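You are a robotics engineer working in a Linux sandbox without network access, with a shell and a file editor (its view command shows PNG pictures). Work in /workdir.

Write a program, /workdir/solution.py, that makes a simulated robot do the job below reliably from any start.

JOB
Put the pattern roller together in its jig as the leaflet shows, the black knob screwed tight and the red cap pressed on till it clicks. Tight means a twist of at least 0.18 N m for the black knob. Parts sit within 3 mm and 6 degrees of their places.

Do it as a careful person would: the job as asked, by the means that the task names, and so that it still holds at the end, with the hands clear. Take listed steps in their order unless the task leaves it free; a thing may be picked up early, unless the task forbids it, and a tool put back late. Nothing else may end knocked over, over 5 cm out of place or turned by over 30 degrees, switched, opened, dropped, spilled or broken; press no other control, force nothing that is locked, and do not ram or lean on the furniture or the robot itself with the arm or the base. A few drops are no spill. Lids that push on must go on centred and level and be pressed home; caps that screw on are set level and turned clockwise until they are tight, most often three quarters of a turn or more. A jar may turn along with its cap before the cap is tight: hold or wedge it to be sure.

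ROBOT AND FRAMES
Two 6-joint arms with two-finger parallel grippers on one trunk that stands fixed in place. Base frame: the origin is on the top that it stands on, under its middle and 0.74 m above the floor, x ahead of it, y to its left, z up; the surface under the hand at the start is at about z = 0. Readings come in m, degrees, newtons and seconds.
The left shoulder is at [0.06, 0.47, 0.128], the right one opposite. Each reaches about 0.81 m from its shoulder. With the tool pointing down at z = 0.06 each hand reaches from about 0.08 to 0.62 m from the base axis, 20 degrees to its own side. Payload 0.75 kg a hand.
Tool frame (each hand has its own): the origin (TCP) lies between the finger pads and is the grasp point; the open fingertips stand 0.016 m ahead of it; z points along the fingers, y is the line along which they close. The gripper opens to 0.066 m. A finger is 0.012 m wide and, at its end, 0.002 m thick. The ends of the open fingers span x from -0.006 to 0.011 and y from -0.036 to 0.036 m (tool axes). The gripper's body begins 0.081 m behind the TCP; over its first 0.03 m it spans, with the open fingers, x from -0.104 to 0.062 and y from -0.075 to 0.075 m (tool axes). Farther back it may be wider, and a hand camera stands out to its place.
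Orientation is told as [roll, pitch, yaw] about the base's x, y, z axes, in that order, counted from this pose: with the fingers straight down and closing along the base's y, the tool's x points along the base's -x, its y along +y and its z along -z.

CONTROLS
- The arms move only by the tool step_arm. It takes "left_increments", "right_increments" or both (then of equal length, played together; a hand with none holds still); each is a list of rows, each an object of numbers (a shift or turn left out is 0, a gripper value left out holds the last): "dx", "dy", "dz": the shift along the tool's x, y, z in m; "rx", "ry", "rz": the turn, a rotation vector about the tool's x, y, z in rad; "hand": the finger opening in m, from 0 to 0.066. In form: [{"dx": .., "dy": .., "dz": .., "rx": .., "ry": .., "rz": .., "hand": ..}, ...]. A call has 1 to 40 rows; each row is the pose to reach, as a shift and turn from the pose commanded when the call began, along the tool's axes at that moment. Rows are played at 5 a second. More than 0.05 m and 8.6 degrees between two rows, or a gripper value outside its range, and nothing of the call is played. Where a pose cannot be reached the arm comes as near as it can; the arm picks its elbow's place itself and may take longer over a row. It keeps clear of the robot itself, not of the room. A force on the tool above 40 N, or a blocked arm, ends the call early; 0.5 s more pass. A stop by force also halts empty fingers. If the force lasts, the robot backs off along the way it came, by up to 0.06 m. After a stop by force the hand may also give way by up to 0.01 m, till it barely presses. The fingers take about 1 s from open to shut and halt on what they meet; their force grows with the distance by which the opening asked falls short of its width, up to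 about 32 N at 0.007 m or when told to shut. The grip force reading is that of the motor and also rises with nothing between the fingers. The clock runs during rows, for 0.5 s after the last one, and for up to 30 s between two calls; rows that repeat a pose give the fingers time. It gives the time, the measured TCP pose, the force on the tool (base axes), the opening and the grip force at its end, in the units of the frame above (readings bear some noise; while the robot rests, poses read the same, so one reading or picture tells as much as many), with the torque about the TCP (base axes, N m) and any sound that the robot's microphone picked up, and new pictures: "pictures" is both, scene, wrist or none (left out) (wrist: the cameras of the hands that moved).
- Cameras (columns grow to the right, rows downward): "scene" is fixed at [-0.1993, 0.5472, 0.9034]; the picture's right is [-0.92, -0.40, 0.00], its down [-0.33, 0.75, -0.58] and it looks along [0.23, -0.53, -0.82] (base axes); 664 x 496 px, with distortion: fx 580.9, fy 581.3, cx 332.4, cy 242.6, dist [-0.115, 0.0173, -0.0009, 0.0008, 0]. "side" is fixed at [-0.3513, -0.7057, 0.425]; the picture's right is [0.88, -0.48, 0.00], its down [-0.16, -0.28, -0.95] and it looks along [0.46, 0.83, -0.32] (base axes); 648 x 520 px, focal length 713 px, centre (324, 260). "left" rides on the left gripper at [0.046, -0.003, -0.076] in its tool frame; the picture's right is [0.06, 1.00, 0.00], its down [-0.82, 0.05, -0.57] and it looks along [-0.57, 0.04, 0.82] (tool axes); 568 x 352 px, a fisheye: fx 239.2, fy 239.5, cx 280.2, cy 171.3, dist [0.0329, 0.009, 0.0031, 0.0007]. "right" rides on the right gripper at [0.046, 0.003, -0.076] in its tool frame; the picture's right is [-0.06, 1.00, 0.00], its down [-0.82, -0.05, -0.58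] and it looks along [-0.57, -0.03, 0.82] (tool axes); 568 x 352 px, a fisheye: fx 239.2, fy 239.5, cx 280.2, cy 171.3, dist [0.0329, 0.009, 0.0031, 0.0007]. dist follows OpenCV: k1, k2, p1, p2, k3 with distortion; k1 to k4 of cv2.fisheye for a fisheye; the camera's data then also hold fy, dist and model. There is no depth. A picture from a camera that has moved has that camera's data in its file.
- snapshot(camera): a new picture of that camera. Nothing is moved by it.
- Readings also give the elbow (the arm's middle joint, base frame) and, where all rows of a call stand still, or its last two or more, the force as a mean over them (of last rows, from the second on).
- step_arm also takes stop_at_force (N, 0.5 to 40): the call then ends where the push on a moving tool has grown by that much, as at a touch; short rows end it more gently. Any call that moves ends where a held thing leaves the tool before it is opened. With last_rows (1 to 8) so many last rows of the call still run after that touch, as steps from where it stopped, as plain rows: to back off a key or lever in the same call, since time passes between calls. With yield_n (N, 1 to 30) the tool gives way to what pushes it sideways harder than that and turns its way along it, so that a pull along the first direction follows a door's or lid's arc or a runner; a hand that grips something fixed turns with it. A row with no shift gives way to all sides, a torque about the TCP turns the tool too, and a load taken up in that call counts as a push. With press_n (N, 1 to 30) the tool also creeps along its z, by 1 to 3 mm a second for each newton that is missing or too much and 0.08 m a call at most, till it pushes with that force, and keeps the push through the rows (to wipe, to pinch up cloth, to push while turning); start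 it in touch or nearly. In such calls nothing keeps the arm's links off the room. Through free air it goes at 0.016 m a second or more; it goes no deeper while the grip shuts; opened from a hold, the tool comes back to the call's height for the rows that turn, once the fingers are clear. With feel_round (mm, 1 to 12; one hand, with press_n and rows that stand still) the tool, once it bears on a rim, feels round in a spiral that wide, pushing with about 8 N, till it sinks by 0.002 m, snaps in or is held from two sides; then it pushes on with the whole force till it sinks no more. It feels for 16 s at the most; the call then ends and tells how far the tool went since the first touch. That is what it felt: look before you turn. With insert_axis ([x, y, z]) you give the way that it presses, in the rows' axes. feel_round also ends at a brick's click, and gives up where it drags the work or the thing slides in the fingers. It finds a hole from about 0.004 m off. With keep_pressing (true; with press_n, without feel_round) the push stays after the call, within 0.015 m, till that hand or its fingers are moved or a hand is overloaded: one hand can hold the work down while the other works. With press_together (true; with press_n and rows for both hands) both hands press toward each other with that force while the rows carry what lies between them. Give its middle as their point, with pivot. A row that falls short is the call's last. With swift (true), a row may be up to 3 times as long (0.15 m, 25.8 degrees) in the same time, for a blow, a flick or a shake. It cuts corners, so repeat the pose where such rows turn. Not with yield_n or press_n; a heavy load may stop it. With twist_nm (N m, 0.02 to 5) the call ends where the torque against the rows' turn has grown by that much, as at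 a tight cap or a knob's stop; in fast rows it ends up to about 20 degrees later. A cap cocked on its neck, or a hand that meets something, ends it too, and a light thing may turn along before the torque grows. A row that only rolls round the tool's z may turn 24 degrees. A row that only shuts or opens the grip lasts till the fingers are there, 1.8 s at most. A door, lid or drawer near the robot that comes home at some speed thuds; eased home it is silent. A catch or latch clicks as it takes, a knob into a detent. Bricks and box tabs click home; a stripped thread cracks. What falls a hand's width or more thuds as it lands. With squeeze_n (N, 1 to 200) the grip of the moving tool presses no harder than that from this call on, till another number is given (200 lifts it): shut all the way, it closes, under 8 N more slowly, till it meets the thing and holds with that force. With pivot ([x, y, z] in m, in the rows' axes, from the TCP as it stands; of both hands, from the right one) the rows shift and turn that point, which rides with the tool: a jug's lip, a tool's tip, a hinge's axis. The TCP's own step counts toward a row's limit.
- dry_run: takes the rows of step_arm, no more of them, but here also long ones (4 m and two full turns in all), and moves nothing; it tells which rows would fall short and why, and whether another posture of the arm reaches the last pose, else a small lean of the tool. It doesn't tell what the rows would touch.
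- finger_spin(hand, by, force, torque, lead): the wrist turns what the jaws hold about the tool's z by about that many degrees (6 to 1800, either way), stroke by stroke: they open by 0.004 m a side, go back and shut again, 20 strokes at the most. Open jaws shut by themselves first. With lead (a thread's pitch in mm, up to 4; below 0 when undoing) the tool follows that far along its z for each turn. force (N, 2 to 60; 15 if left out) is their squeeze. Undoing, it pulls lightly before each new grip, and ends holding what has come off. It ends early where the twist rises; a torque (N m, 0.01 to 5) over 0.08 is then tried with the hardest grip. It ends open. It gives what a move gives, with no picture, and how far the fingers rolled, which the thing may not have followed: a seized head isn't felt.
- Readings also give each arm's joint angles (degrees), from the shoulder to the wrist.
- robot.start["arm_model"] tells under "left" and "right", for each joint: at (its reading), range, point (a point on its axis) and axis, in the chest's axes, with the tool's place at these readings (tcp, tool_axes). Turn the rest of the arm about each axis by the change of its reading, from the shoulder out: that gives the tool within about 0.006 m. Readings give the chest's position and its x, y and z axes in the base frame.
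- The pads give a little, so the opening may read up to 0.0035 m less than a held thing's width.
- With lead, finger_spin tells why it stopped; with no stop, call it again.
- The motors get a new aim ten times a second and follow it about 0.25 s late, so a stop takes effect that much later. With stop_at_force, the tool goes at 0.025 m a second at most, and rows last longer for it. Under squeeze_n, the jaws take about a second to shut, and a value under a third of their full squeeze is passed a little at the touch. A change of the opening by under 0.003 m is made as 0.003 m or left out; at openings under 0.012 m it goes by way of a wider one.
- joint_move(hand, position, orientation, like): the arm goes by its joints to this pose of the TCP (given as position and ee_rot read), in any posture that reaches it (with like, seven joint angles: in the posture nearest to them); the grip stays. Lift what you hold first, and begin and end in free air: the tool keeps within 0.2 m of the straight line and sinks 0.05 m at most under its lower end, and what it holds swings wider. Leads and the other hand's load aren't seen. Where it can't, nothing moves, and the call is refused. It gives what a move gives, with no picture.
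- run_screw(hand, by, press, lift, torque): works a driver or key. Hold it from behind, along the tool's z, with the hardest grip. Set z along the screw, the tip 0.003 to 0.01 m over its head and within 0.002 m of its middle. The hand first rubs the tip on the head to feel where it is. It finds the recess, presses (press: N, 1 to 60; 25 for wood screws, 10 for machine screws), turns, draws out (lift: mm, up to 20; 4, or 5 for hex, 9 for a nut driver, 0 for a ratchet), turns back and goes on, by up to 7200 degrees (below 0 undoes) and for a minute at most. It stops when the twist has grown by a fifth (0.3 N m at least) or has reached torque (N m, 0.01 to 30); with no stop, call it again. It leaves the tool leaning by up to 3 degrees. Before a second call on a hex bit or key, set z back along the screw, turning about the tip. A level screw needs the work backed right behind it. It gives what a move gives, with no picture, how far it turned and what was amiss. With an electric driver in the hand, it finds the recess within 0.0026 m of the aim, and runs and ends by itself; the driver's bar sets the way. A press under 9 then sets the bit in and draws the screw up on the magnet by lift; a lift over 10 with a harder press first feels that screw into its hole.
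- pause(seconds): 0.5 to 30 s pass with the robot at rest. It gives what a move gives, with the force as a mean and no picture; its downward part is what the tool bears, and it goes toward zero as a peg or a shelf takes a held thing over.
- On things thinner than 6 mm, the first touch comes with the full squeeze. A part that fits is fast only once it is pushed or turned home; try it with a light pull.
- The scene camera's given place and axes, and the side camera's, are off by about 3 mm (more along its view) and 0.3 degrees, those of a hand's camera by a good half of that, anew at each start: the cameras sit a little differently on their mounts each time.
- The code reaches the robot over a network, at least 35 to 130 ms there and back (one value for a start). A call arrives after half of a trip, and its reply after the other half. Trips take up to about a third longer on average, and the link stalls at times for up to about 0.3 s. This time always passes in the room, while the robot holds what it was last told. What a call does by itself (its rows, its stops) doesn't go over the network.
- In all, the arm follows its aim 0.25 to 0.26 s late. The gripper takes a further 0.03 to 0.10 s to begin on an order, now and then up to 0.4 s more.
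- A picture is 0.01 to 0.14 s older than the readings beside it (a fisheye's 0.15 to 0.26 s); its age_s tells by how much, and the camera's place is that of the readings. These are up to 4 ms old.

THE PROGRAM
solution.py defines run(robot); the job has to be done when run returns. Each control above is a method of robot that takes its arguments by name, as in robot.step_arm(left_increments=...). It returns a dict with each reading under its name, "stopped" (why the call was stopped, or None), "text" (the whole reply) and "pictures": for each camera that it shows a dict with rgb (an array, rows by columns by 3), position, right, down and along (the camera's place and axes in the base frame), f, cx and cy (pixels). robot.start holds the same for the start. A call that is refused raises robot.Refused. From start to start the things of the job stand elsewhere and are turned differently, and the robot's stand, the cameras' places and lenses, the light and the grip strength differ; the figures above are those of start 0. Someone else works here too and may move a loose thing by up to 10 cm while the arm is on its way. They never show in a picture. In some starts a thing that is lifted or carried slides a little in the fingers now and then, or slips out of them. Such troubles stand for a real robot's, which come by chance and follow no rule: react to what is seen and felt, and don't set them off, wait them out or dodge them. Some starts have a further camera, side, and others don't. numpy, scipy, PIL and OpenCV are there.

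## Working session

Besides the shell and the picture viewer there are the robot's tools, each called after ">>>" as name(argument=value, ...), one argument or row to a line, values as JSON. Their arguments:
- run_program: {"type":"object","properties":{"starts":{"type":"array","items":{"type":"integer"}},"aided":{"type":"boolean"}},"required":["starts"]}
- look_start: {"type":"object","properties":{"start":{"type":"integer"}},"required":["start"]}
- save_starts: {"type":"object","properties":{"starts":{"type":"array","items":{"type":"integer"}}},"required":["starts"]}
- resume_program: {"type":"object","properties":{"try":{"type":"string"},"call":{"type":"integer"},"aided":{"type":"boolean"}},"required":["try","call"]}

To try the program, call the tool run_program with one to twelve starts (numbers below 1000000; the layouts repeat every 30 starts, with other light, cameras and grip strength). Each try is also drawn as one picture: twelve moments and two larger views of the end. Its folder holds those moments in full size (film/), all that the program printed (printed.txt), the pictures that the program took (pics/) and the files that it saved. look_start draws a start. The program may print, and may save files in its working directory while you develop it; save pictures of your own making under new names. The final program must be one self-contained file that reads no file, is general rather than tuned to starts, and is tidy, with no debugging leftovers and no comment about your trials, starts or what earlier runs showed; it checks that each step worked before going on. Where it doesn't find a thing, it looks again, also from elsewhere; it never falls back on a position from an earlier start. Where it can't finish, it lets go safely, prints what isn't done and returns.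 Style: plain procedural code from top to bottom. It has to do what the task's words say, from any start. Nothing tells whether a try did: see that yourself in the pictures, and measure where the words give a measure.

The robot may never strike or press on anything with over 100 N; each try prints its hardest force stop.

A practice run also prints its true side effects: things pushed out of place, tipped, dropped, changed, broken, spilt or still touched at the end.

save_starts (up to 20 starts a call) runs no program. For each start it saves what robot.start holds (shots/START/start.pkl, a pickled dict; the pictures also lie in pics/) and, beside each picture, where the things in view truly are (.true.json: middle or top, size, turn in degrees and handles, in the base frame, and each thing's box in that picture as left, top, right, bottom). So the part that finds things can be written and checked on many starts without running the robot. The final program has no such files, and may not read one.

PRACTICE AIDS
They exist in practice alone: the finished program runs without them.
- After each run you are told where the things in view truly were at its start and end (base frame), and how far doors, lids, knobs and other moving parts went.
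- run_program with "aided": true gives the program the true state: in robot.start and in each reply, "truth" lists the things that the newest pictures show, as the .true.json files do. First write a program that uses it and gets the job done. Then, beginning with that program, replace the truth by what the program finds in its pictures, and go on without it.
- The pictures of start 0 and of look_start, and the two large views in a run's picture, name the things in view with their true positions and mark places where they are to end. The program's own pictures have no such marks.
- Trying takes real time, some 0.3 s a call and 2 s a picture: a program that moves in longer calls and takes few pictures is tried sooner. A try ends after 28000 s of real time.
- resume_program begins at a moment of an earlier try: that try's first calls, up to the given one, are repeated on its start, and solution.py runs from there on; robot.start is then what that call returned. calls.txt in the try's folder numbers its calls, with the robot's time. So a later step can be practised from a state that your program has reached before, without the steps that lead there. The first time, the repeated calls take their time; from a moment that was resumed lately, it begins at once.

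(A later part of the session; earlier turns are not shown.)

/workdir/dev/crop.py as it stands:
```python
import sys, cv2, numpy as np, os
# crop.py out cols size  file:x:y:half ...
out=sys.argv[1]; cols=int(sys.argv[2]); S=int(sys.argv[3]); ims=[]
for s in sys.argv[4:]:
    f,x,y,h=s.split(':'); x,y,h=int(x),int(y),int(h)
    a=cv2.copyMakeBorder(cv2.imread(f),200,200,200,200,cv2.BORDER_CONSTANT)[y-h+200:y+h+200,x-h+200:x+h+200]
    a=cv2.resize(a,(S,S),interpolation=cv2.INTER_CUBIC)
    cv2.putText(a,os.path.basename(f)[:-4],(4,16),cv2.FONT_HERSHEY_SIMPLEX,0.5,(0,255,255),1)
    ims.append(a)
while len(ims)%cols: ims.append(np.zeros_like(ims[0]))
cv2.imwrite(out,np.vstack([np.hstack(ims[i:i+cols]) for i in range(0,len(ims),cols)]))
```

View /workdir/dev/a.png

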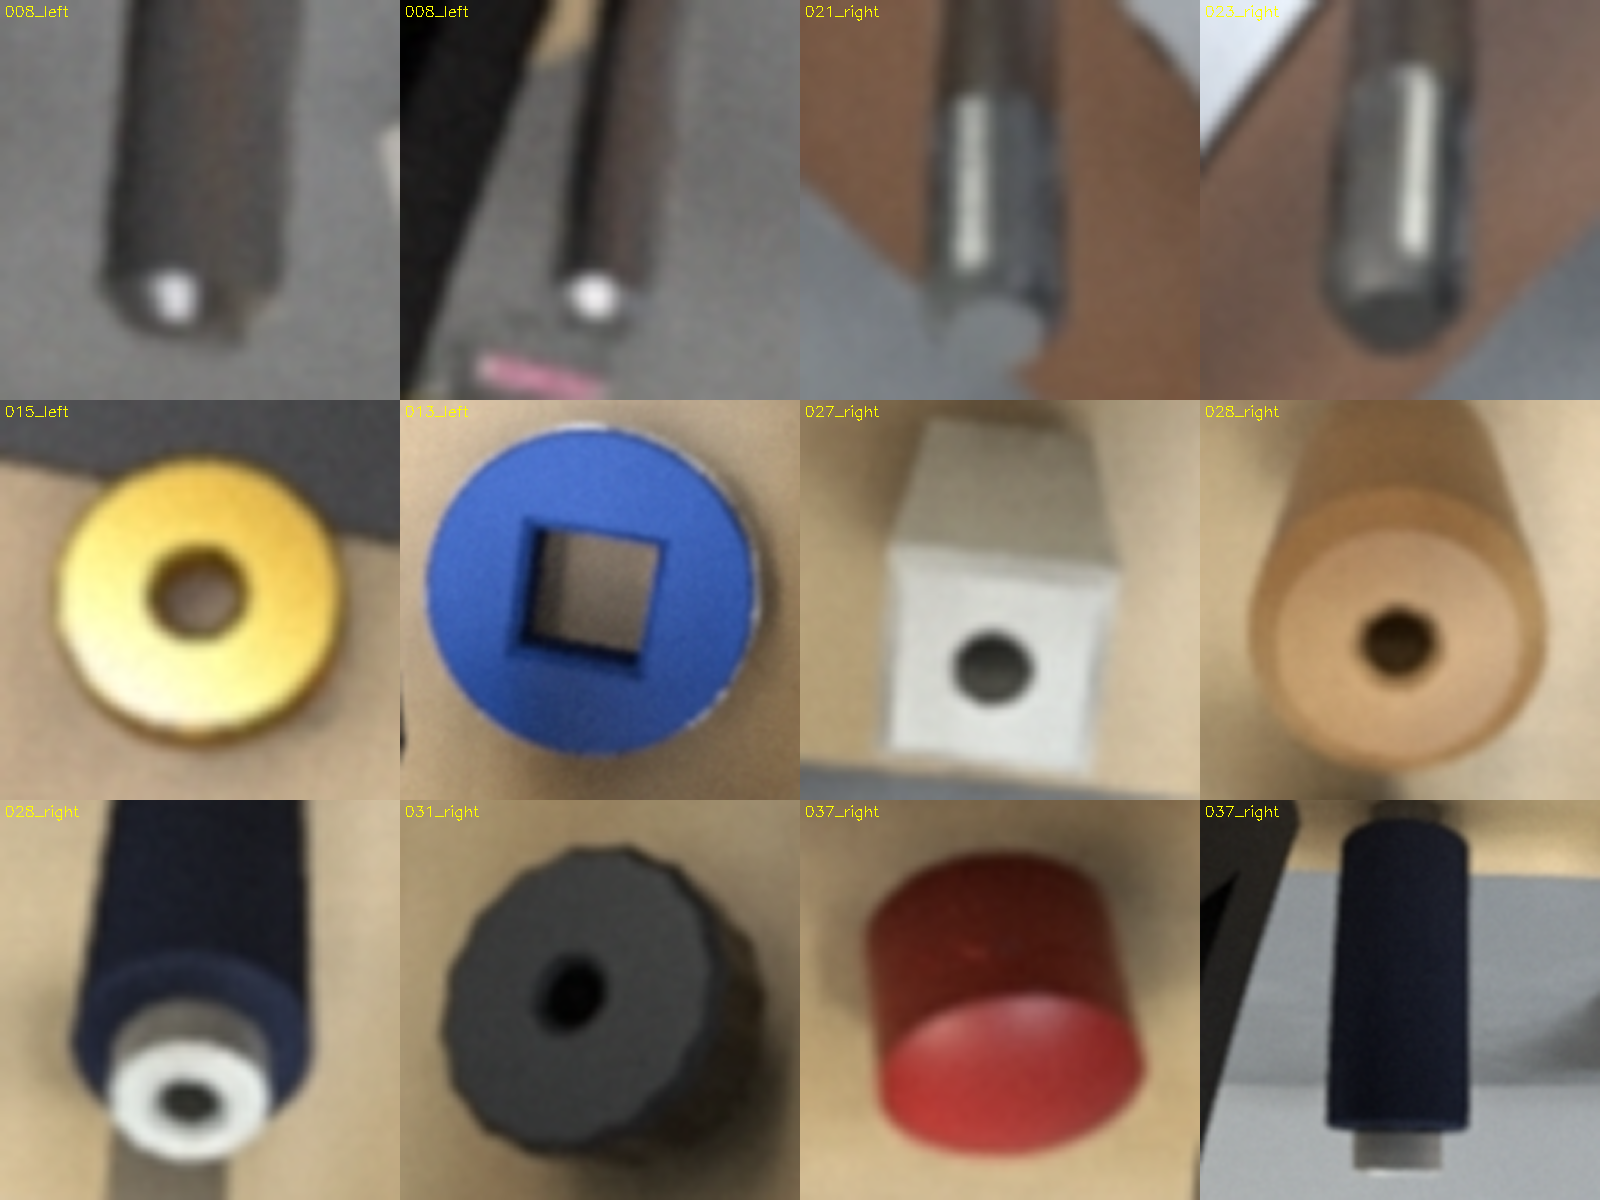

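```bash
mkdir -p /workdir/src; cd /workdir; cat > src/10_geometry.py <<'EOF'
# ---------------------------------------------------------------- poses and arm kinematics

inv = np.linalg.inv
norm = np.linalg.norm


def turn(vector):
    return cv2.Rodrigues(np.asarray(vector, float))[0]


def pose(position=(0, 0, 0), rotation=np.eye(3)):
    result = np.eye(4)
    result[:3, :3], result[:3, 3] = rotation, position
    return result


def shift(x=0.0, y=0.0, z=0.0, yaw=0.0):
    return pose((x, y, z), turn((0, 0, yaw)))


def motion(step):
    """The pose that a shift and a rotation vector describe."""
    return pose(step[:3], turn(step[3:]))


def step_of(transform):
    return np.r_[transform[:3, 3], Rotation.from_matrix(transform[:3, :3]).as_rotvec()]


def carry(transform, points):
    return np.asarray(points) @ transform[:3, :3].T + transform[:3, 3]


def yaw_of(transform):
    return np.arctan2(transform[1, 0], transform[0, 0])


def upright(transform):
    return shift(*transform[:3, 3], yaw_of(transform))


def wrap(angle, period=2 * np.pi):
    return (angle + period / 2) % period - period / 2


def spread(*sigmas):
    """Covariance of a pose from three deviations in mm and three in degrees."""
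    return np.diag(np.square(np.array(sigmas, float) * [MM, MM, MM, DEG, DEG, DEG]))


def tool_axes(roll, pitch, yaw):
    return Rotation.from_euler('xyz', (roll, pitch, yaw), degrees=True).as_matrix() @ np.diag([-1.0, 1.0, -1.0])


def forward(arm, joints):
    """The tool's pose at these joint angles, and its Jacobian."""
    chain, axes, points = np.eye(4), [], []
    for axis, point, angle in zip(arm.axes, arm.points, joints - arm.zero):
        axes.append(chain[:3, :3] @ axis)
        points.append(carry(chain, point))
        rotation = turn(axis * angle)
        chain = chain @ pose(point - rotation @ point, rotation)
    tool = chain @ arm.tool_at_zero
    return tool, np.vstack([np.cross(axes, tool[:3, 3] - points).T, np.transpose(axes)])


def inverse(arm, target, joints):
    for _ in range(30):
        tool, jacobian = forward(arm, joints)
        error = step_of(pose(target[:3, 3] - tool[:3, 3], target[:3, :3] @ tool[:3, :3].T))
        if norm(error) < 1e-6:
            break
        change = np.linalg.solve(jacobian.T @ jacobian + 1e-6 * np.eye(6), jacobian.T @ error)
        joints = joints + change * min(1, 0.3 / norm(change))
    return joints


EOF
cat > src/20_shapes.py <<'EOF'
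# ---------------------------------------------------------------- shapes of the things
# A shape is a list of convex solids (to tell what hides what) and a table of short edge pieces:
# point, direction, the normals of the two faces that meet there, whether the crease shows,
# and the colour step that is expected across it (zeros where any will do).

def pieces(starts, ends, first, second, crease, contrast, spacing):
    rows = []
    for a, b, one, two in zip(starts, ends, first, second):
        length = norm(b - a)
        count = max(1, int(length / spacing))
        for share in (np.arange(count) + 0.5) / count:
            rows.append(np.r_[a + share * (b - a), (b - a) / length, one, two, crease, contrast])
    return rows


def circle(radius, z, y=0.0):
    angles = np.linspace(0, 2 * np.pi, int(20 + 1.6 * radius), endpoint=False)
    return np.c_[radius * np.cos(angles), y + radius * np.sin(angles), z + 0 * angles] * MM


def oblong(half_x, half_y, z):
    return np.array([(half_x, half_y, z), (-half_x, half_y, z), (-half_x, -half_y, z), (half_x, -half_y, z)]) * MM


def solid(loops, creases=(-1,), contrast=(0, 0, 0), spacing=2.5 * MM):
    """A convex solid through outlines that are given from the bottom up."""
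    loops, up = np.array(loops), np.tile((0.0, 0.0, 1.0), (len(loops[0]), 1))
    onward = np.roll(loops, -1, 1)
    walls = np.cross(onward[:-1] - loops[:-1], loops[1:] - loops[:-1])
    faces = np.concatenate([[-up], walls / norm(walls, axis=2, keepdims=True), [up]])
    rows = []
    for level, loop in enumerate(loops):
        shows = level - len(loops) in creases
        rows += pieces(loop, onward[level], faces[level], faces[level + 1], shows, contrast, spacing)
        if level and norm(loop[0] - loops[level - 1, 0]) > 3 * MM:
            rows += pieces(loops[level - 1], loop, faces[level], np.roll(faces[level], 1, 0), 0, contrast, spacing)
    anchors = np.concatenate([loops[:1], loops])
    planes = np.c_[faces.reshape(-1, 3), np.sum(faces * anchors, 2).ravel()]
    return SimpleNamespace(edges=np.array(rows), planes=[planes[len(up) - 1:1 - len(up)]])


def lathed(profile, y=0.0, **options):
    unit = circle(max(radius for radius, _ in profile), 0)
    return solid([unit * radius * MM / unit[0, 0] + (0, y * MM, z * MM) for radius, z in profile], **options)


def hole(loop, contrast=(0, 0, 0)):
    up = np.tile((0.0, 0.0, 1.0), (len(loop), 1))
    return SimpleNamespace(edges=np.array(pieces(np.roll(loop, -1, 0), loop, up, up, 1, contrast, 2.5 * MM)), planes=[])


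def joined(*parts):
    return SimpleNamespace(edges=np.vstack([part.edges for part in parts]),
                           planes=[planes for part in parts for planes in part.planes])


def hidden(shape, points, eye, margin):
    """Which points lie behind the shape, grown by the margin, as seen from the eye (all in its frame)."""
    result = np.zeros(len(points), bool)
    for planes in shape.planes:
        height = points @ planes[:, :3].T - planes[:, 3] - margin
        rate = (eye - points) @ planes[:, :3].T
        with np.errstate(divide='ignore', invalid='ignore'):
            crossing = -height / rate
        enter = np.where(rate < 0, crossing, 0).max(1)
        leave = np.where(rate >= 0, crossing, 1).min(1)
        result |= np.maximum(enter, 0) < np.minimum(leave, 1)
    return result


def visible_edges(shape, eye):
    """The edge pieces that show from the eye, each with the direction that leads off its face."""
    edges = shape.edges
    first = np.sum((eye - edges[:, :3]) * edges[:, 6:9], 1) > 0
    second = np.sum((eye - edges[:, :3]) * edges[:, 9:12], 1) > 0
    keep = (first != second) | (first & (edges[:, 12] > 0))
    edges = edges[keep]
    outward = np.where(second[keep, None], np.cross(edges[:, 3:6], edges[:, 9:12]), -np.cross(edges[:, 3:6], edges[:, 6:9]))
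    flipped = np.sum(outward * (edges[:, 6:9] - edges[:, 9:12]), 1) * np.where(second[keep], 1, -1) < -1e-9
    outward[flipped] *= -1
    clear = ~hidden(shape, edges[:, :3], eye, -0.2 * MM)
    return edges[clear, :3], edges[clear, 3:6], outward[clear], edges[clear, 13:16]


EOF
cat > src/30_vision.py <<'EOF'
# ---------------------------------------------------------------- fitting shapes to pictures

def project(lens, points):
    """Pixels of points that are given in the frame of a fisheye camera."""
    radius = np.hypot(points[..., 0], points[..., 1]) + 1e-12
    angle = np.arctan2(radius, points[..., 2])
    scale = angle * np.polyval([*lens['dist'][::-1], 1], angle ** 2) / radius
    return points[..., :2] * scale[..., None] * (lens['f'], lens['fy']) + (lens['cx'], lens['cy'])


def sample(image, pixels, border=cv2.BORDER_REPLICATE):
    pixels = np.float32(pixels)
    return cv2.remap(image, pixels[..., 0], pixels[..., 1], cv2.INTER_LINEAR, borderMode=border)


def edge_profiles(view, shape, placed, reach, screens):
    """Edge strength across every visible piece of a shape, and how each piece moves with the shape's pose."""
    points, along, outward, contrast = visible_edges(shape, inv(placed)[:3, 3])
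    seen = carry(placed, points)
    pixels = project(view.lens, seen)
    keep = sample(view.clear, pixels[None], cv2.BORDER_CONSTANT)[0] > 0.99 if len(pixels) else np.zeros(0, bool)
    for other, where in screens:
        keep &= ~hidden(other, carry(inv(where), seen), inv(where)[:3, 3], 0.8 * MM)
    if keep.sum() < 8:
        return None
    points, along, outward, contrast, pixels = points[keep], along[keep], outward[keep], contrast[keep], pixels[keep]
    slopes = np.stack([project(view.lens, carry(placed, points + 1e-5 * axis)) - pixels for axis in np.eye(3)], 2) / 1e-5
    tangent = np.einsum('nij,nj->ni', slopes, along)
    tangent /= norm(tangent, axis=1, keepdims=True) + 1e-9
    normal = tangent[:, ::-1] * (1, -1)
    normal *= np.sign(np.einsum('ni,nij,nj->n', normal, slopes, outward))[:, None]
    gradient = np.einsum('ni,nij->nj', normal, slopes)
    offsets = np.arange(-reach - 1, reach + 1.1, 0.5)
    line = pixels[:, None] + offsets[:, None] * normal[:, None]
    colours = np.mean([sample(view.image, line + aside * tangent[:, None]) for aside in (-1.2, 0, 1.2)], 0)
    change = colours[:, :-2] - colours[:, 2:]
    strength = np.where(contrast.any(1)[:, None], np.einsum('nmc,nc->nm', change, contrast), norm(change, axis=2))
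    padded = np.pad(colours.mean(2), ((0, 0), (1, 1)), 'edge')
    peak = (strength[:, 1:-1] >= strength[:, :-2]) & (strength[:, 1:-1] > strength[:, 2:])
    bend = strength[:, :-2] - 2 * strength[:, 1:-1] + strength[:, 2:]
    place = offsets[2:-2] + 0.25 * (strength[:, :-2] - strength[:, 2:]) / np.minimum(bend, -1e-6) * peak
    relative = (strength[:, 1:-1] - 2.5) / (padded[:, 3:-3] + 40)
    weight = peak * np.sqrt(np.clip(relative / 0.25, 0, 1)) * sample(view.clear, line[:, 2:-2], cv2.BORDER_CONSTANT)
    return SimpleNamespace(place=place, weight=weight, jacobian=np.c_[gradient, np.cross(points, gradient)],
                           points=points, pixels=pixels, normal=normal)


def fit(view, shape, guess, covariance, screens=()):
    """The pose of a shape in the camera's frame: a search within the covariance, then least squares.

    Gives the pose, the information that the picture holds on it, and the share of its edges that were found."""
    random = np.random.default_rng(0)
    root, stiffness, placed = np.linalg.cholesky(covariance), inv(covariance), guess
    lost = SimpleNamespace(pose=guess, information=np.zeros((6, 6)), share=0.0, count=0)
    edges = edge_profiles(view, shape, placed, 2, screens)
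    if edges is None:
        return lost
    doubt = np.sqrt(np.mean(np.sum((edges.jacobian @ root) ** 2, 1)))
    while doubt > 0.6:
        reach = int(min(3 * doubt + 3, 40))
        edges = edge_profiles(view, shape, placed, reach, screens)
        if edges is None:
            return lost
        grid = np.arange(-reach, reach + 0.1, 0.5)
        blur = max(0.7, doubt / 3.5)
        score = (edges.weight[:, :, None] * np.exp(-0.5 * ((grid[:, None] - grid) / blur) ** 2)).max(1)
        steps = np.r_[np.zeros((1, 6)), random.normal(size=(2500, 6)) @ root.T]
        index = np.clip(np.rint(2 * (steps @ edges.jacobian.T + reach)).astype(int), 0, len(grid) - 1)
        strayed = steps + step_of(inv(guess) @ placed)
        merit = 40 * score[np.arange(len(score)), index].mean(1) - 0.5 * np.sum(strayed @ stiffness * strayed, 1)
        placed = placed @ motion(steps[merit.argmax()])
        known = edges.jacobian.T @ edges.jacobian / len(score)
        root = np.linalg.cholesky(inv(inv(root @ root.T) + known / (0.35 * doubt) ** 2))
        doubt = np.sqrt(np.mean(np.sum((edges.jacobian @ root) ** 2, 1)))
    for width in (1.5, 1.1, 0.8, 0.6, 0.6):
        edges = edge_profiles(view, shape, placed, 4, screens)
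        if edges is None:
            return lost
        rows = np.arange(len(edges.place))
        best = (edges.weight * np.exp(-0.5 * (edges.place / (1.5 * width)) ** 2)).argmax(1)
        miss, found = edges.place[rows, best], edges.weight[rows, best]
        weight = found / (1 + (miss / width) ** 2) ** 2
        weight = weight / (EDGE_NOISE ** 2 * max(1, weight.sum() / EDGE_COUNT))
        information = edges.jacobian.T * weight @ edges.jacobian
        pull = edges.jacobian.T @ (weight * miss) - stiffness @ step_of(inv(guess) @ placed)
        placed = placed @ motion(np.linalg.solve(information + stiffness, pull))
    good = (np.abs(miss) < 1.0) & (found > 0.25)
    return SimpleNamespace(pose=placed, information=information, share=good.mean(), count=int(good.sum()),
                           edges=edges, miss=miss, found=found)


EOF
cat > src/00_head.py <<'EOF'
"""Puts the pattern roller together in its jig."""
from types import SimpleNamespace

import cv2
import numpy as np
from scipy.spatial.transform import Rotation

MM = 0.001
DEG = np.pi / 180
EDGE_NOISE = 0.4
EDGE_COUNT = 40


EOF
cat > dev/lib.py <<'EOF'
import glob, pickle, sys, json
for f in sorted(glob.glob('/workdir/src/[0-7]*.py')): exec(compile(open(f).read(), f, 'exec'))
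def camT(p): return pose(p['position'], Rotation.from_matrix(np.stack([p['right'],p['down'],p['along']],1)).as_matrix())
def toolT(r,h): return pose(r[h+'_position'], tool_axes(*r[h+'_ee_rot']))
def draw(rgb, fits, S=2):
    im=cv2.resize(np.ascontiguousarray(rgb[:,:,::-1]),None,fx=S,fy=S,interpolation=cv2.INTER_CUBIC)
    for f in fits:
        if not f.count: continue
        for q,m,w in zip(f.edges.pixels,f.miss,f.found):
            cv2.circle(im,(int(((q[0]+.5)*S-.5)*16),int(((q[1]+.5)*S-.5)*16)),12,(0,255,0) if abs(m)<1 and w>.25 else (0,0,255),-1,cv2.LINE_AA,4)
    return im
def sheet(ims, cols, out='/workdir/dev/a.png'):
    H=max(a.shape[0] for a in ims); W=max(a.shape[1] for a in ims)
    ims=[cv2.copyMakeBorder(a,0,H-a.shape[0],0,W-a.shape[1],cv2.BORDER_CONSTANT) for a in ims]
    while len(ims)%cols: ims.append(np.zeros_like(ims[0]))
    cv2.imwrite(out,np.vstack([np.hstack(ims[i:i+cols]) for i in range(0,len(ims),cols)]))
np.set_printoptions(suppress=True, linewidth=200, precision=2)
EOF
cat > dev/f1.py <<'EOF'
exec(open('/workdir/dev/lib.py').read())
L=pickle.load(open('runs/005_start0/log.pkl','rb'))
ims=[]
for n,kw,r in L:
    if n.endswith(':gap'):
        for h in r['pictures']:
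            print(h, r[h+'_finger_gap'], (inv(toolT(r,h))@camT(r['pictures'][h]))[:3,3]*1000)
            if h=='right' and len(ims)<9: ims.append(cv2.resize((255*(r['pictures'][h]['rgb'][:,:,::-1]/255)**.6).astype(np.uint8),None,fx=1.5,fy=1.5))
sheet(ims[::2][:4],2)
for s in range(0,30,5):
    r=pickle.load(open(f'shots/{s}/start.pkl','rb'))
    print([step_of(inv(toolT(r,h))@camT(r['pictures'][h]))*[1000,1000,1000,57.3,57.3,57.3] for h in ('left','right')])
print({k:v for k,v in r['pictures']['left'].items() if k!='rgb'})
EOF
python dev/f1.py
```

```text
right 0.066 [ 46.86   2.27 -76.78]
left 0.066 [ 46.32  -2.58 -74.9 ]
right 0.0559 [ 46.46   2.04 -76.93]
left 0.0559 [ 46.24  -2.54 -75.12]
right 0.046 [ 46.83   2.35 -76.76]
left 0.046 [ 46.14  -2.54 -75.02]
right 0.0361 [ 46.47   1.87 -76.63]
left 0.0361 [ 46.14  -2.54 -75.02]
right 0.026 [ 46.51   1.92 -76.86]
left 0.026 [ 46.24  -2.52 -75.12]
right 0.0161 [ 46.8    1.86 -76.66]
left 0.0161 [ 46.24  -2.62 -75.02]
right 0.0 [ 46.57   1.87 -76.63]
left 0.0 [ 46.14  -2.52 -75.12]
[array([ 46.09,  -3.31, -75.1 , -28.06, -26.38,  83.74]), array([ 45.7 ,   2.6 , -76.51, -26.86, -28.55,  90.28])]
[array([ 46.75,  -2.87, -75.12, -28.19, -26.39,  83.62]), array([ 46.85,   1.88, -76.5 , -27.03, -28.46,  90.2 ])]
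[array([ 46.42,  -2.65, -75.18, -28.13, -26.51,  83.64]), array([ 46.94,   3.38, -76.82, -26.96, -28.66,  90.15])]
[array([ 46.68,  -2.66, -75.21, -28.11, -26.44,  83.67]), array([ 46.85,   2.28, -76.7 , -26.94, -28.57,  90.15])]
[array([ 46.48,  -2.92, -74.83, -28.04, -26.45,  83.71]), array([ 45.76,   3.48, -76.81, -26.86, -28.42,  90.32])]
[array([ 46.39,  -2.89, -74.95, -28.07, -26.44,  83.63]), array([ 46.95,   2.26, -76.7 , -26.81, -28.56,  90.29])]
{'position': array([0.31, 0.22, 0.31]), 'right': array([-0.05,  1.  ,  0.01]), 'down': array([0.83, 0.04, 0.56]), 'along': array([ 0.56,  0.04, -0.83]), 'f': 239.2, 'cx': 280.2, 'cy': 171.3, 'fy': 239.5, 'dist': array([0.03, 0.01, 0.  , 0.  ]), 'model': 'fisheye', 'age_s': 0.204}
```

View /workdir/dev/a.png

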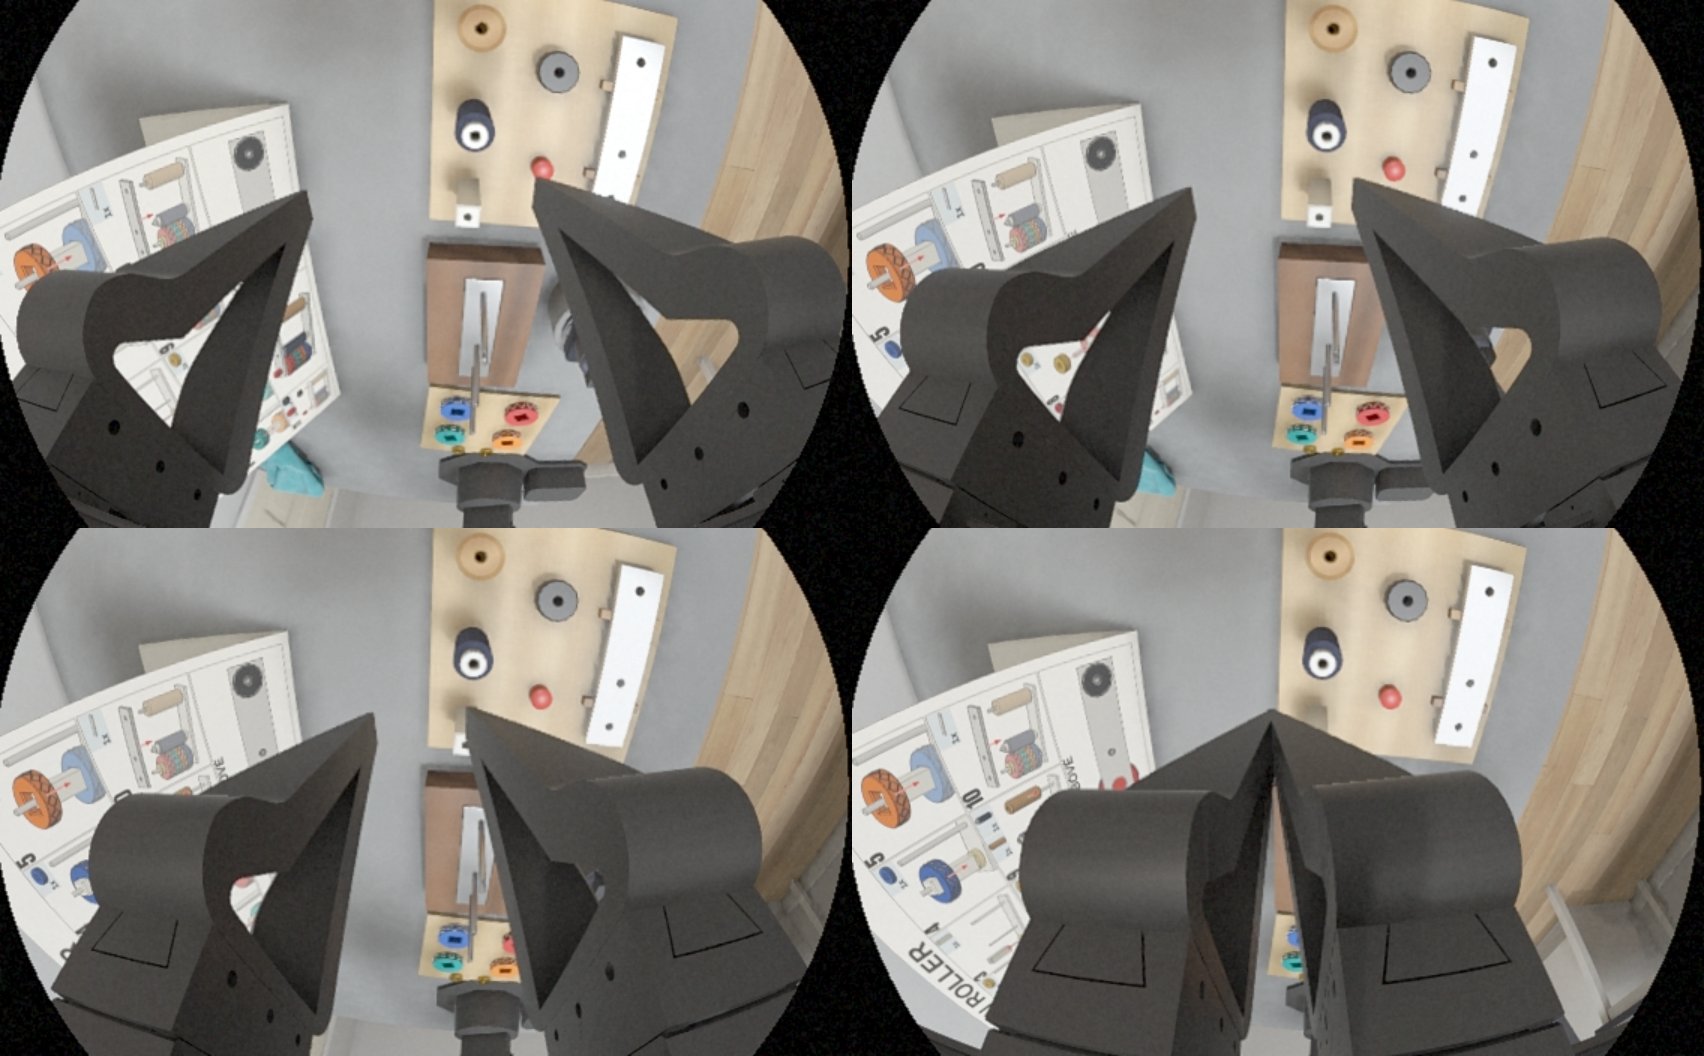

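```bash
cd /workdir; cat > dev/f2.py <<'EOF'
exec(open('/workdir/dev/lib.py').read())
np.set_printoptions(precision=5)
L=pickle.load(open('runs/005_start0/log.pkl','rb'))
for n,kw,r in L:
    if n.endswith(':gap'):
        h='right'; p=r['pictures'][h]
        print(r[h+'_position'], r[h+'_ee_rot'], r[h+'_joint angles'], p['position'], p['right'], p['along'])
print(r['text'])
print(L[0][2]['arm_model']['right'])
EOF
python dev/f2.py
```

```text
[0.1515, -0.2121, 0.2201] [-0.4, -0.2, 89.4] [70.7, -16.3, 0.0, 108.8, -0.3, 87.3, -18.7] [ 0.1482 -0.2592  0.2967] [-0.9974  0.0715 -0.0066] [ 0.0468  0.5766 -0.8157]
[0.1515, -0.2118, 0.2204] [-0.5, -0.5, 89.4] [70.8, -16.4, 0.0, 108.8, -0.3, 87.1, -18.7] [ 0.1483 -0.2589  0.2969] [-0.9974  0.0709 -0.0081] [ 0.0478  0.5799 -0.8133]
[0.1511, -0.2123, 0.2205] [-0.4, -0.3, 89.5] [70.8, -16.5, 0.0, 108.8, -0.3, 87.3, -18.7] [ 0.1478 -0.2595  0.297 ] [-0.9975  0.0709 -0.0069] [ 0.0467  0.5774 -0.8151]
[0.15, -0.212, 0.2205] [-0.2, -0.4, 89.8] [70.8, -16.5, 0.0, 108.8, -0.1, 87.3, -19.0] [ 0.1477 -0.259   0.2968] [-0.9978  0.0657 -0.0021] [ 0.0398  0.5788 -0.8144]
[0.1503, -0.2122, 0.2204] [-0.4, -0.3, 89.7] [70.9, -16.5, 0.0, 108.8, -0.3, 87.3, -18.9] [ 0.1476 -0.2591  0.297 ] [-0.9978  0.0663 -0.0065] [ 0.0438  0.5777 -0.8151]
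[0.1503, -0.2122, 0.2204] [-0.4, -0.3, 90.0] [70.9, -16.5, 0.0, 108.9, -0.3, 87.3, -19.2] [ 0.1479 -0.2594  0.2968] [-0.9981  0.0603 -0.0066] [ 0.0403  0.5777 -0.8152]
[0.1494, -0.2123, 0.2206] [-0.1, -0.4, 90.0] [70.9, -16.5, 0.0, 108.9, 0.0, 87.3, -19.2] [ 0.1474 -0.2594  0.2969] [-0.9981  0.0608 -0.0019] [ 0.0368  0.5789 -0.8145]Traceback (most recent call last):
  File "/workdir/dev/f2.py", line 6, in <module>
    h='right'; p=r['pictures'][h]
                 ~~~~~~~~~~~~~^^^
KeyError: 'right'
```

```bash
cd /workdir; cat > dev/f2.py <<'EOF'
exec(open('/workdir/dev/lib.py').read())
from scipy.optimize import least_squares
L=pickle.load(open('runs/005_start0/log.pkl','rb'))
R=[r for n,kw,r in L if n.endswith(':gap') and 'right' in r['pictures']][::2]
M={}
for h in ('left','right'):
    S=[]
    for s in range(30):
        r=pickle.load(open(f'shots/{s}/start.pkl','rb')); S.append(step_of(inv(toolT(r,h))@camT(r['pictures'][h])))
    print(h,np.mean(S,0)*[1000,1000,1000,57.3,57.3,57.3],np.std(S,0)*[1000,1000,1000,57.3,57.3,57.3]); M[h]=motion(np.mean(S,0))
lens=R[0]['pictures']['right']; gaps=[r['right_finger_gap'] for r in R]
pts={'far':(-1,[(305,190),(339,187),(373,184),(420,180)]),'near':(-1,[(312,217),(343,214),(378,212),None]),'base':(-1,[(245,480),(288,487),(329,492),(397,497)]),
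 'ktop':(-1,[(60,275),(82,270),(135,268),(215,262)]),'kout':(-1,[(17,330),(50,330),(89,330),(168,335)]),'bout':(-1,[None,(18,445),(53,465),(135,480)]),
 'far2':(1,[(537,178),(503,178),(468,178),(420,180)]),'near2':(1,[(533,205),(500,205),(467,205),None]),'base2':(1,[(617,460),(575,470),(530,480),(442,495)]),'ktop2':(1,[(800,237),(760,238),(710,240),(615,245)]),'kout2':(1,[(846,300),(810,305),(762,310),(670,320)]),'mid':(-1,[(118,268),(158,268),(212,266),(277,262)])}
for k,(sg,uv) in pts.items():
    f=lambda X: np.concatenate([project(lens,carry(inv(M['right']),X*MM+(0,sg*g/2,0)))-((np.array(u)+.5)/1.5-.5) for g,u in zip(gaps,uv) if u])
    s=least_squares(f,[0,0,0.]); print(k,s.x,np.abs(s.fun).max())
EOF
python dev/f2.py
```

```text
left [ 46.41  -2.82 -74.9  -28.09 -26.44  83.64] [0.22 0.18 0.24 0.05 0.07 0.05]
right [ 46.46   2.77 -76.79 -26.88 -28.53  90.22] [0.67 0.58 0.17 0.06 0.07 0.06]
far [ 7.65  0.31 15.03] 0.609109642306791
near [-0.95  0.55 14.41] 0.5828198575126464
base [-26.49  -6.49 -53.5 ] 1.9798541664146967
ktop [ 26.28 -21.9  -47.3 ] 4.978275105543531
kout [ 23.53 -24.83 -56.3 ] 3.31617159926887
bout [ 16.22 -27.18 -70.07] 4.249196650628392
far2 [ 7.63  0.42 15.08] 0.762069118929503
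near2 [-1.9   0.5  16.95] 0.8007576612906178
base2 [-17.81   3.6  -55.04] 6.068712291646364
ktop2 [ 26.55  22.24 -47.91] 1.9347616103939913
kout2 [ 23.27  25.31 -57.09] 4.060535308425159
mid [ 19.09 -19.04 -37.12] 4.08718507264706
```

```bash
cd /workdir; python - <<'EOF'
exec(open('/workdir/dev/lib.py').read())
r=pickle.load(open('shots/0/start.pkl','rb'))
for h in ('left','right'):
    m=r['arm_model'][h]; print(m)
    T=pose(m['tcp'],np.array(m['tool_axes']).T)
    print('j6 point in tool', carry(inv(T),m['point'][6])*1000, 'axis', np.array(m['axis'][6])@T[:3,:3], 'j5', carry(inv(T),m['point'][5])*1000,'j4', carry(inv(T),m['point'][4])*1000)
EOF
python dev/crop.py dev/a.png 3 560 shots/0/pics/000_side.png:470:170:90 runs/007_start1/pics/009_left.png:370:300:70 shots/0/pics/000_scene.png:190:100:70
```

```text
{'at': [15.18, -2.94, 0.0, 91.06, -0.07, 92.93, 15.14], 'range': [[-175.0, 175.0], [-104.0, 70.0], [0.0, 0.0], [2.0, 178.0], [-175.0, 175.0], [-105.0, 126.0], [-175.0, 175.0]], 'point': [[0.06, 0.47, -0.048], [0.06, 0.47, 0.0], [0.06, 0.47, 0.0], [0.1025, 0.4585, 0.3027], [0.2955, 0.4061, 0.3093], [0.3919, 0.38, 0.3125], [0.3901, 0.3806, 0.2078]], 'axis': [[0.0, 0.0, -1.0], [0.2618, 0.9651, 0.0], [0.0, 0.0, 0.0], [0.2618, 0.9651, 0.0], [-0.9646, 0.2617, -0.0328], [0.2618, 0.9651, 0.0013], [0.0173, -0.0061, 0.9998]], 'slides': [False, False, False, False, False, False, False], 'tcp': [0.3885, 0.3812, 0.1128], 'tool_axes': [[-0.9999, -0.0002, 0.0165], [-0.0001, 1.0, 0.0061], [-0.0166, 0.0061, -0.9998]]}
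j6 point in tool [ -0.02  -0.02 -95.02] axis [-0. -0. -1.] j5 [  -0.08    0.02 -199.74] j4 [  96.24   26.11 -194.79]
{'at': [63.69, 41.72, 0.0, 23.58, 0.18, 115.99, 63.11], 'range': [[-175.0, 175.0], [-104.0, 70.0], [0.0, 0.0], [2.0, 178.0], [-175.0, 175.0], [-105.0, 126.0], [-175.0, 175.0]], 'point': [[0.06, -0.47, -0.048], [0.06, -0.47, 0.0], [0.06, -0.47, 0.0], [0.1682, -0.2512, 0.1843], [0.2488, -0.0883, 0.2679], [0.289, -0.0069, 0.3097], [0.2877, -0.0089, 0.205]], 'axis': [[0.0, 0.0, 1.0], [-0.8964, 0.4433, 0.0], [0.0, 0.0, 0.0], [-0.8964, 0.4433, 0.0], [0.4027, 0.8144, 0.4178], [-0.897, 0.4421, 0.0029], [-0.0126, -0.019, -0.9997]], 'slides': [False, False, False, False, False, False, False], 'tcp': [0.2866, -0.0107, 0.11], 'tool_axes': [[-0.9999, -0.0105, 0.012], [-0.0108, 0.9998, -0.0189], [-0.0118, -0.019, -0.9998]]}
j6 point in tool [  0.02  -0.01 -95.02] axis [0. 0. 1.] j5 [  -0.04    0.   -199.74] j4 [  40.51  -80.15 -155.93]
```

View /workdir/dev/a.png

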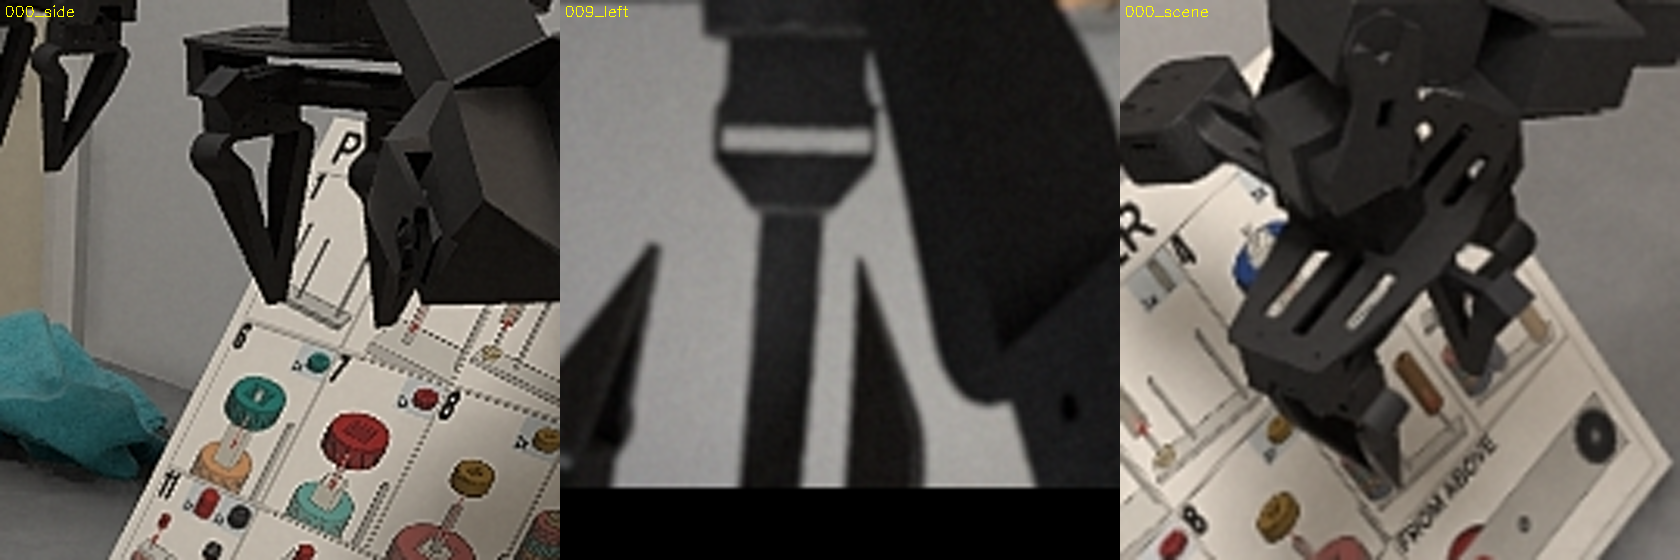

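```bash
cd /workdir; cat > src/25_things.py <<'EOF'
def jig_shape(axle=57.0, ink=17.0, post=-57.0, radius=3.0, top=119.0, ink_top=109.0, half_x=18.0, half_y=75.0, plate=31.0):
    pins = [lathed([(radius, plate), (radius, height - 1), (radius - 1, height)], y, creases=(), spacing=3.5 * MM)
            for y, height in ((axle, top), (ink, ink_top), (post, top))]
    for pin in pins:
        pin.edges = pin.edges[pin.edges[:, 2] > (plate + 1) * MM]
    frame = solid([oblong(half_x, half_y, plate - 1), oblong(half_x, half_y, plate)], contrast=(0.15, 0.45, 0.88), spacing=3.5 * MM)
    frame.edges = frame.edges[frame.edges[:, 2] > (plate - 0.5) * MM]
    block = solid([oblong(55, 95, 0), oblong(55, 95, 30)], creases=(), contrast=(0, -0.55, -0.83), spacing=6 * MM)
    return joined(frame, block, *pins)


def finger_outline(side, gap):
    """Corners of the two convex pieces of a finger, in the tool's frame."""
    wedge = [(8, 0, 16), (-2, 0, 16), (8, 2, 16), (-2, 2, 16), (-22, 0, -58), (26, 0, -58), (24, 25, -46), (-20, 25, -50)]
    root = [(-22, 0, -58), (26, 0, -58), (26, 6, -42), (27, 22, -43), (27, 28, -54), (24, 32, -72), (-22, 30, -72),
            (24, 0, -72), (-22, 0, -72)]
    return [(np.array(corners) * MM + (0, gap / 2, 0)) * (1, side, 1) for corners in (wedge, root)]


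def clear_part(lens, mount, gap):
    """1 where a hand's picture shows the room, 0 on the fingers and outside the lens's circle."""
    clear = np.zeros(lens['rgb'].shape[:2], np.float32)
    cv2.circle(clear, (int(lens['cx']), int(lens['cy'])), 276, 1.0, -1)
    clear[[0, 1, -2, -1]] = 0
    fingers = np.zeros(clear.shape, np.uint8)
    shares = np.linspace(0, 1, 6)[:, None, None, None]
    for side in (-1, 1):
        for corners in finger_outline(side, gap):
            points = shares * corners[:, None] + (1 - shares) * corners
            pixels = project(lens, carry(inv(mount), points.reshape(-1, 3)))
            cv2.fillConvexPoly(fingers, cv2.convexHull(np.rint(pixels).astype(np.int32)), 1)
    return clear * (1 - cv2.dilate(fingers, np.ones((7, 7))))


EOF
cat >> dev/lib.py <<'EOF'
def mkview(r,h,mount=None):
    p=r['pictures'][h]
    if mount is None: mount=inv(toolT(r,h))@camT(p)
    return SimpleNamespace(lens=p,image=cv2.GaussianBlur(np.float32(p['rgb']),(0,0),0.6),clear=clear_part(p,mount,r[h+'_finger_gap']))
EOF
cat > dev/f3.py <<'EOF'
exec(open('/workdir/dev/lib.py').read())
import time
L=pickle.load(open('runs/005_start0/log.pkl','rb'))
R=[r for n,kw,r in L if n.endswith(':gap') and 'right' in r['pictures']][::2]
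ims=[]
for r in R:
    v=mkview(r,'right'); im=(255*(v.lens['rgb'][:,:,::-1]/255)**.6).astype(np.uint8).copy(); im[...,2]=np.where(v.clear>0,im[...,2],160); ims.append(im)
P=pickle.load(open('runs/005_start0/poses.pkl','rb')); J=shift(.125,.03,0); S=jig_shape()
for i in (0,11,15,23,36):
    h,r,T=P[i]; v=mkview(r,h); t=time.time(); f=fit(v,S,inv(T)@J,spread(2,2,2,1,1,1)); print(i,h,f.share,f.count,time.time()-t,step_of(inv(inv(T)@J)@f.pose)*[1000,1000,1000,57,57,57])
    ims.append(draw(v.lens['rgb'],[f])[:352,284:284+568])
sheet(ims,3)
EOF
python dev/f3.py
```

```text
0 left 0.8726790450928382 329 0.10532331466674805 [-0.    0.28 -0.47  0.13 -0.58  0.03]
11 left 0.8228882833787466 302 0.07914066314697266 [-0.12 -0.44 -1.43 -0.21 -0.02 -0.01]
15 left 0.8303571428571429 279 0.07129573822021484 [ 0.39 -0.51 -1.05 -0.25 -0.82 -0.15]
23 right 0.8654970760233918 296 0.07349467277526855 [ 0.45  0.1  -0.46  0.83 -0.37  0.12]
36 right 0.8817204301075269 246 0.06135869026184082 [ 0.35 -0.4  -0.21  0.7   0.04  0.24]
```

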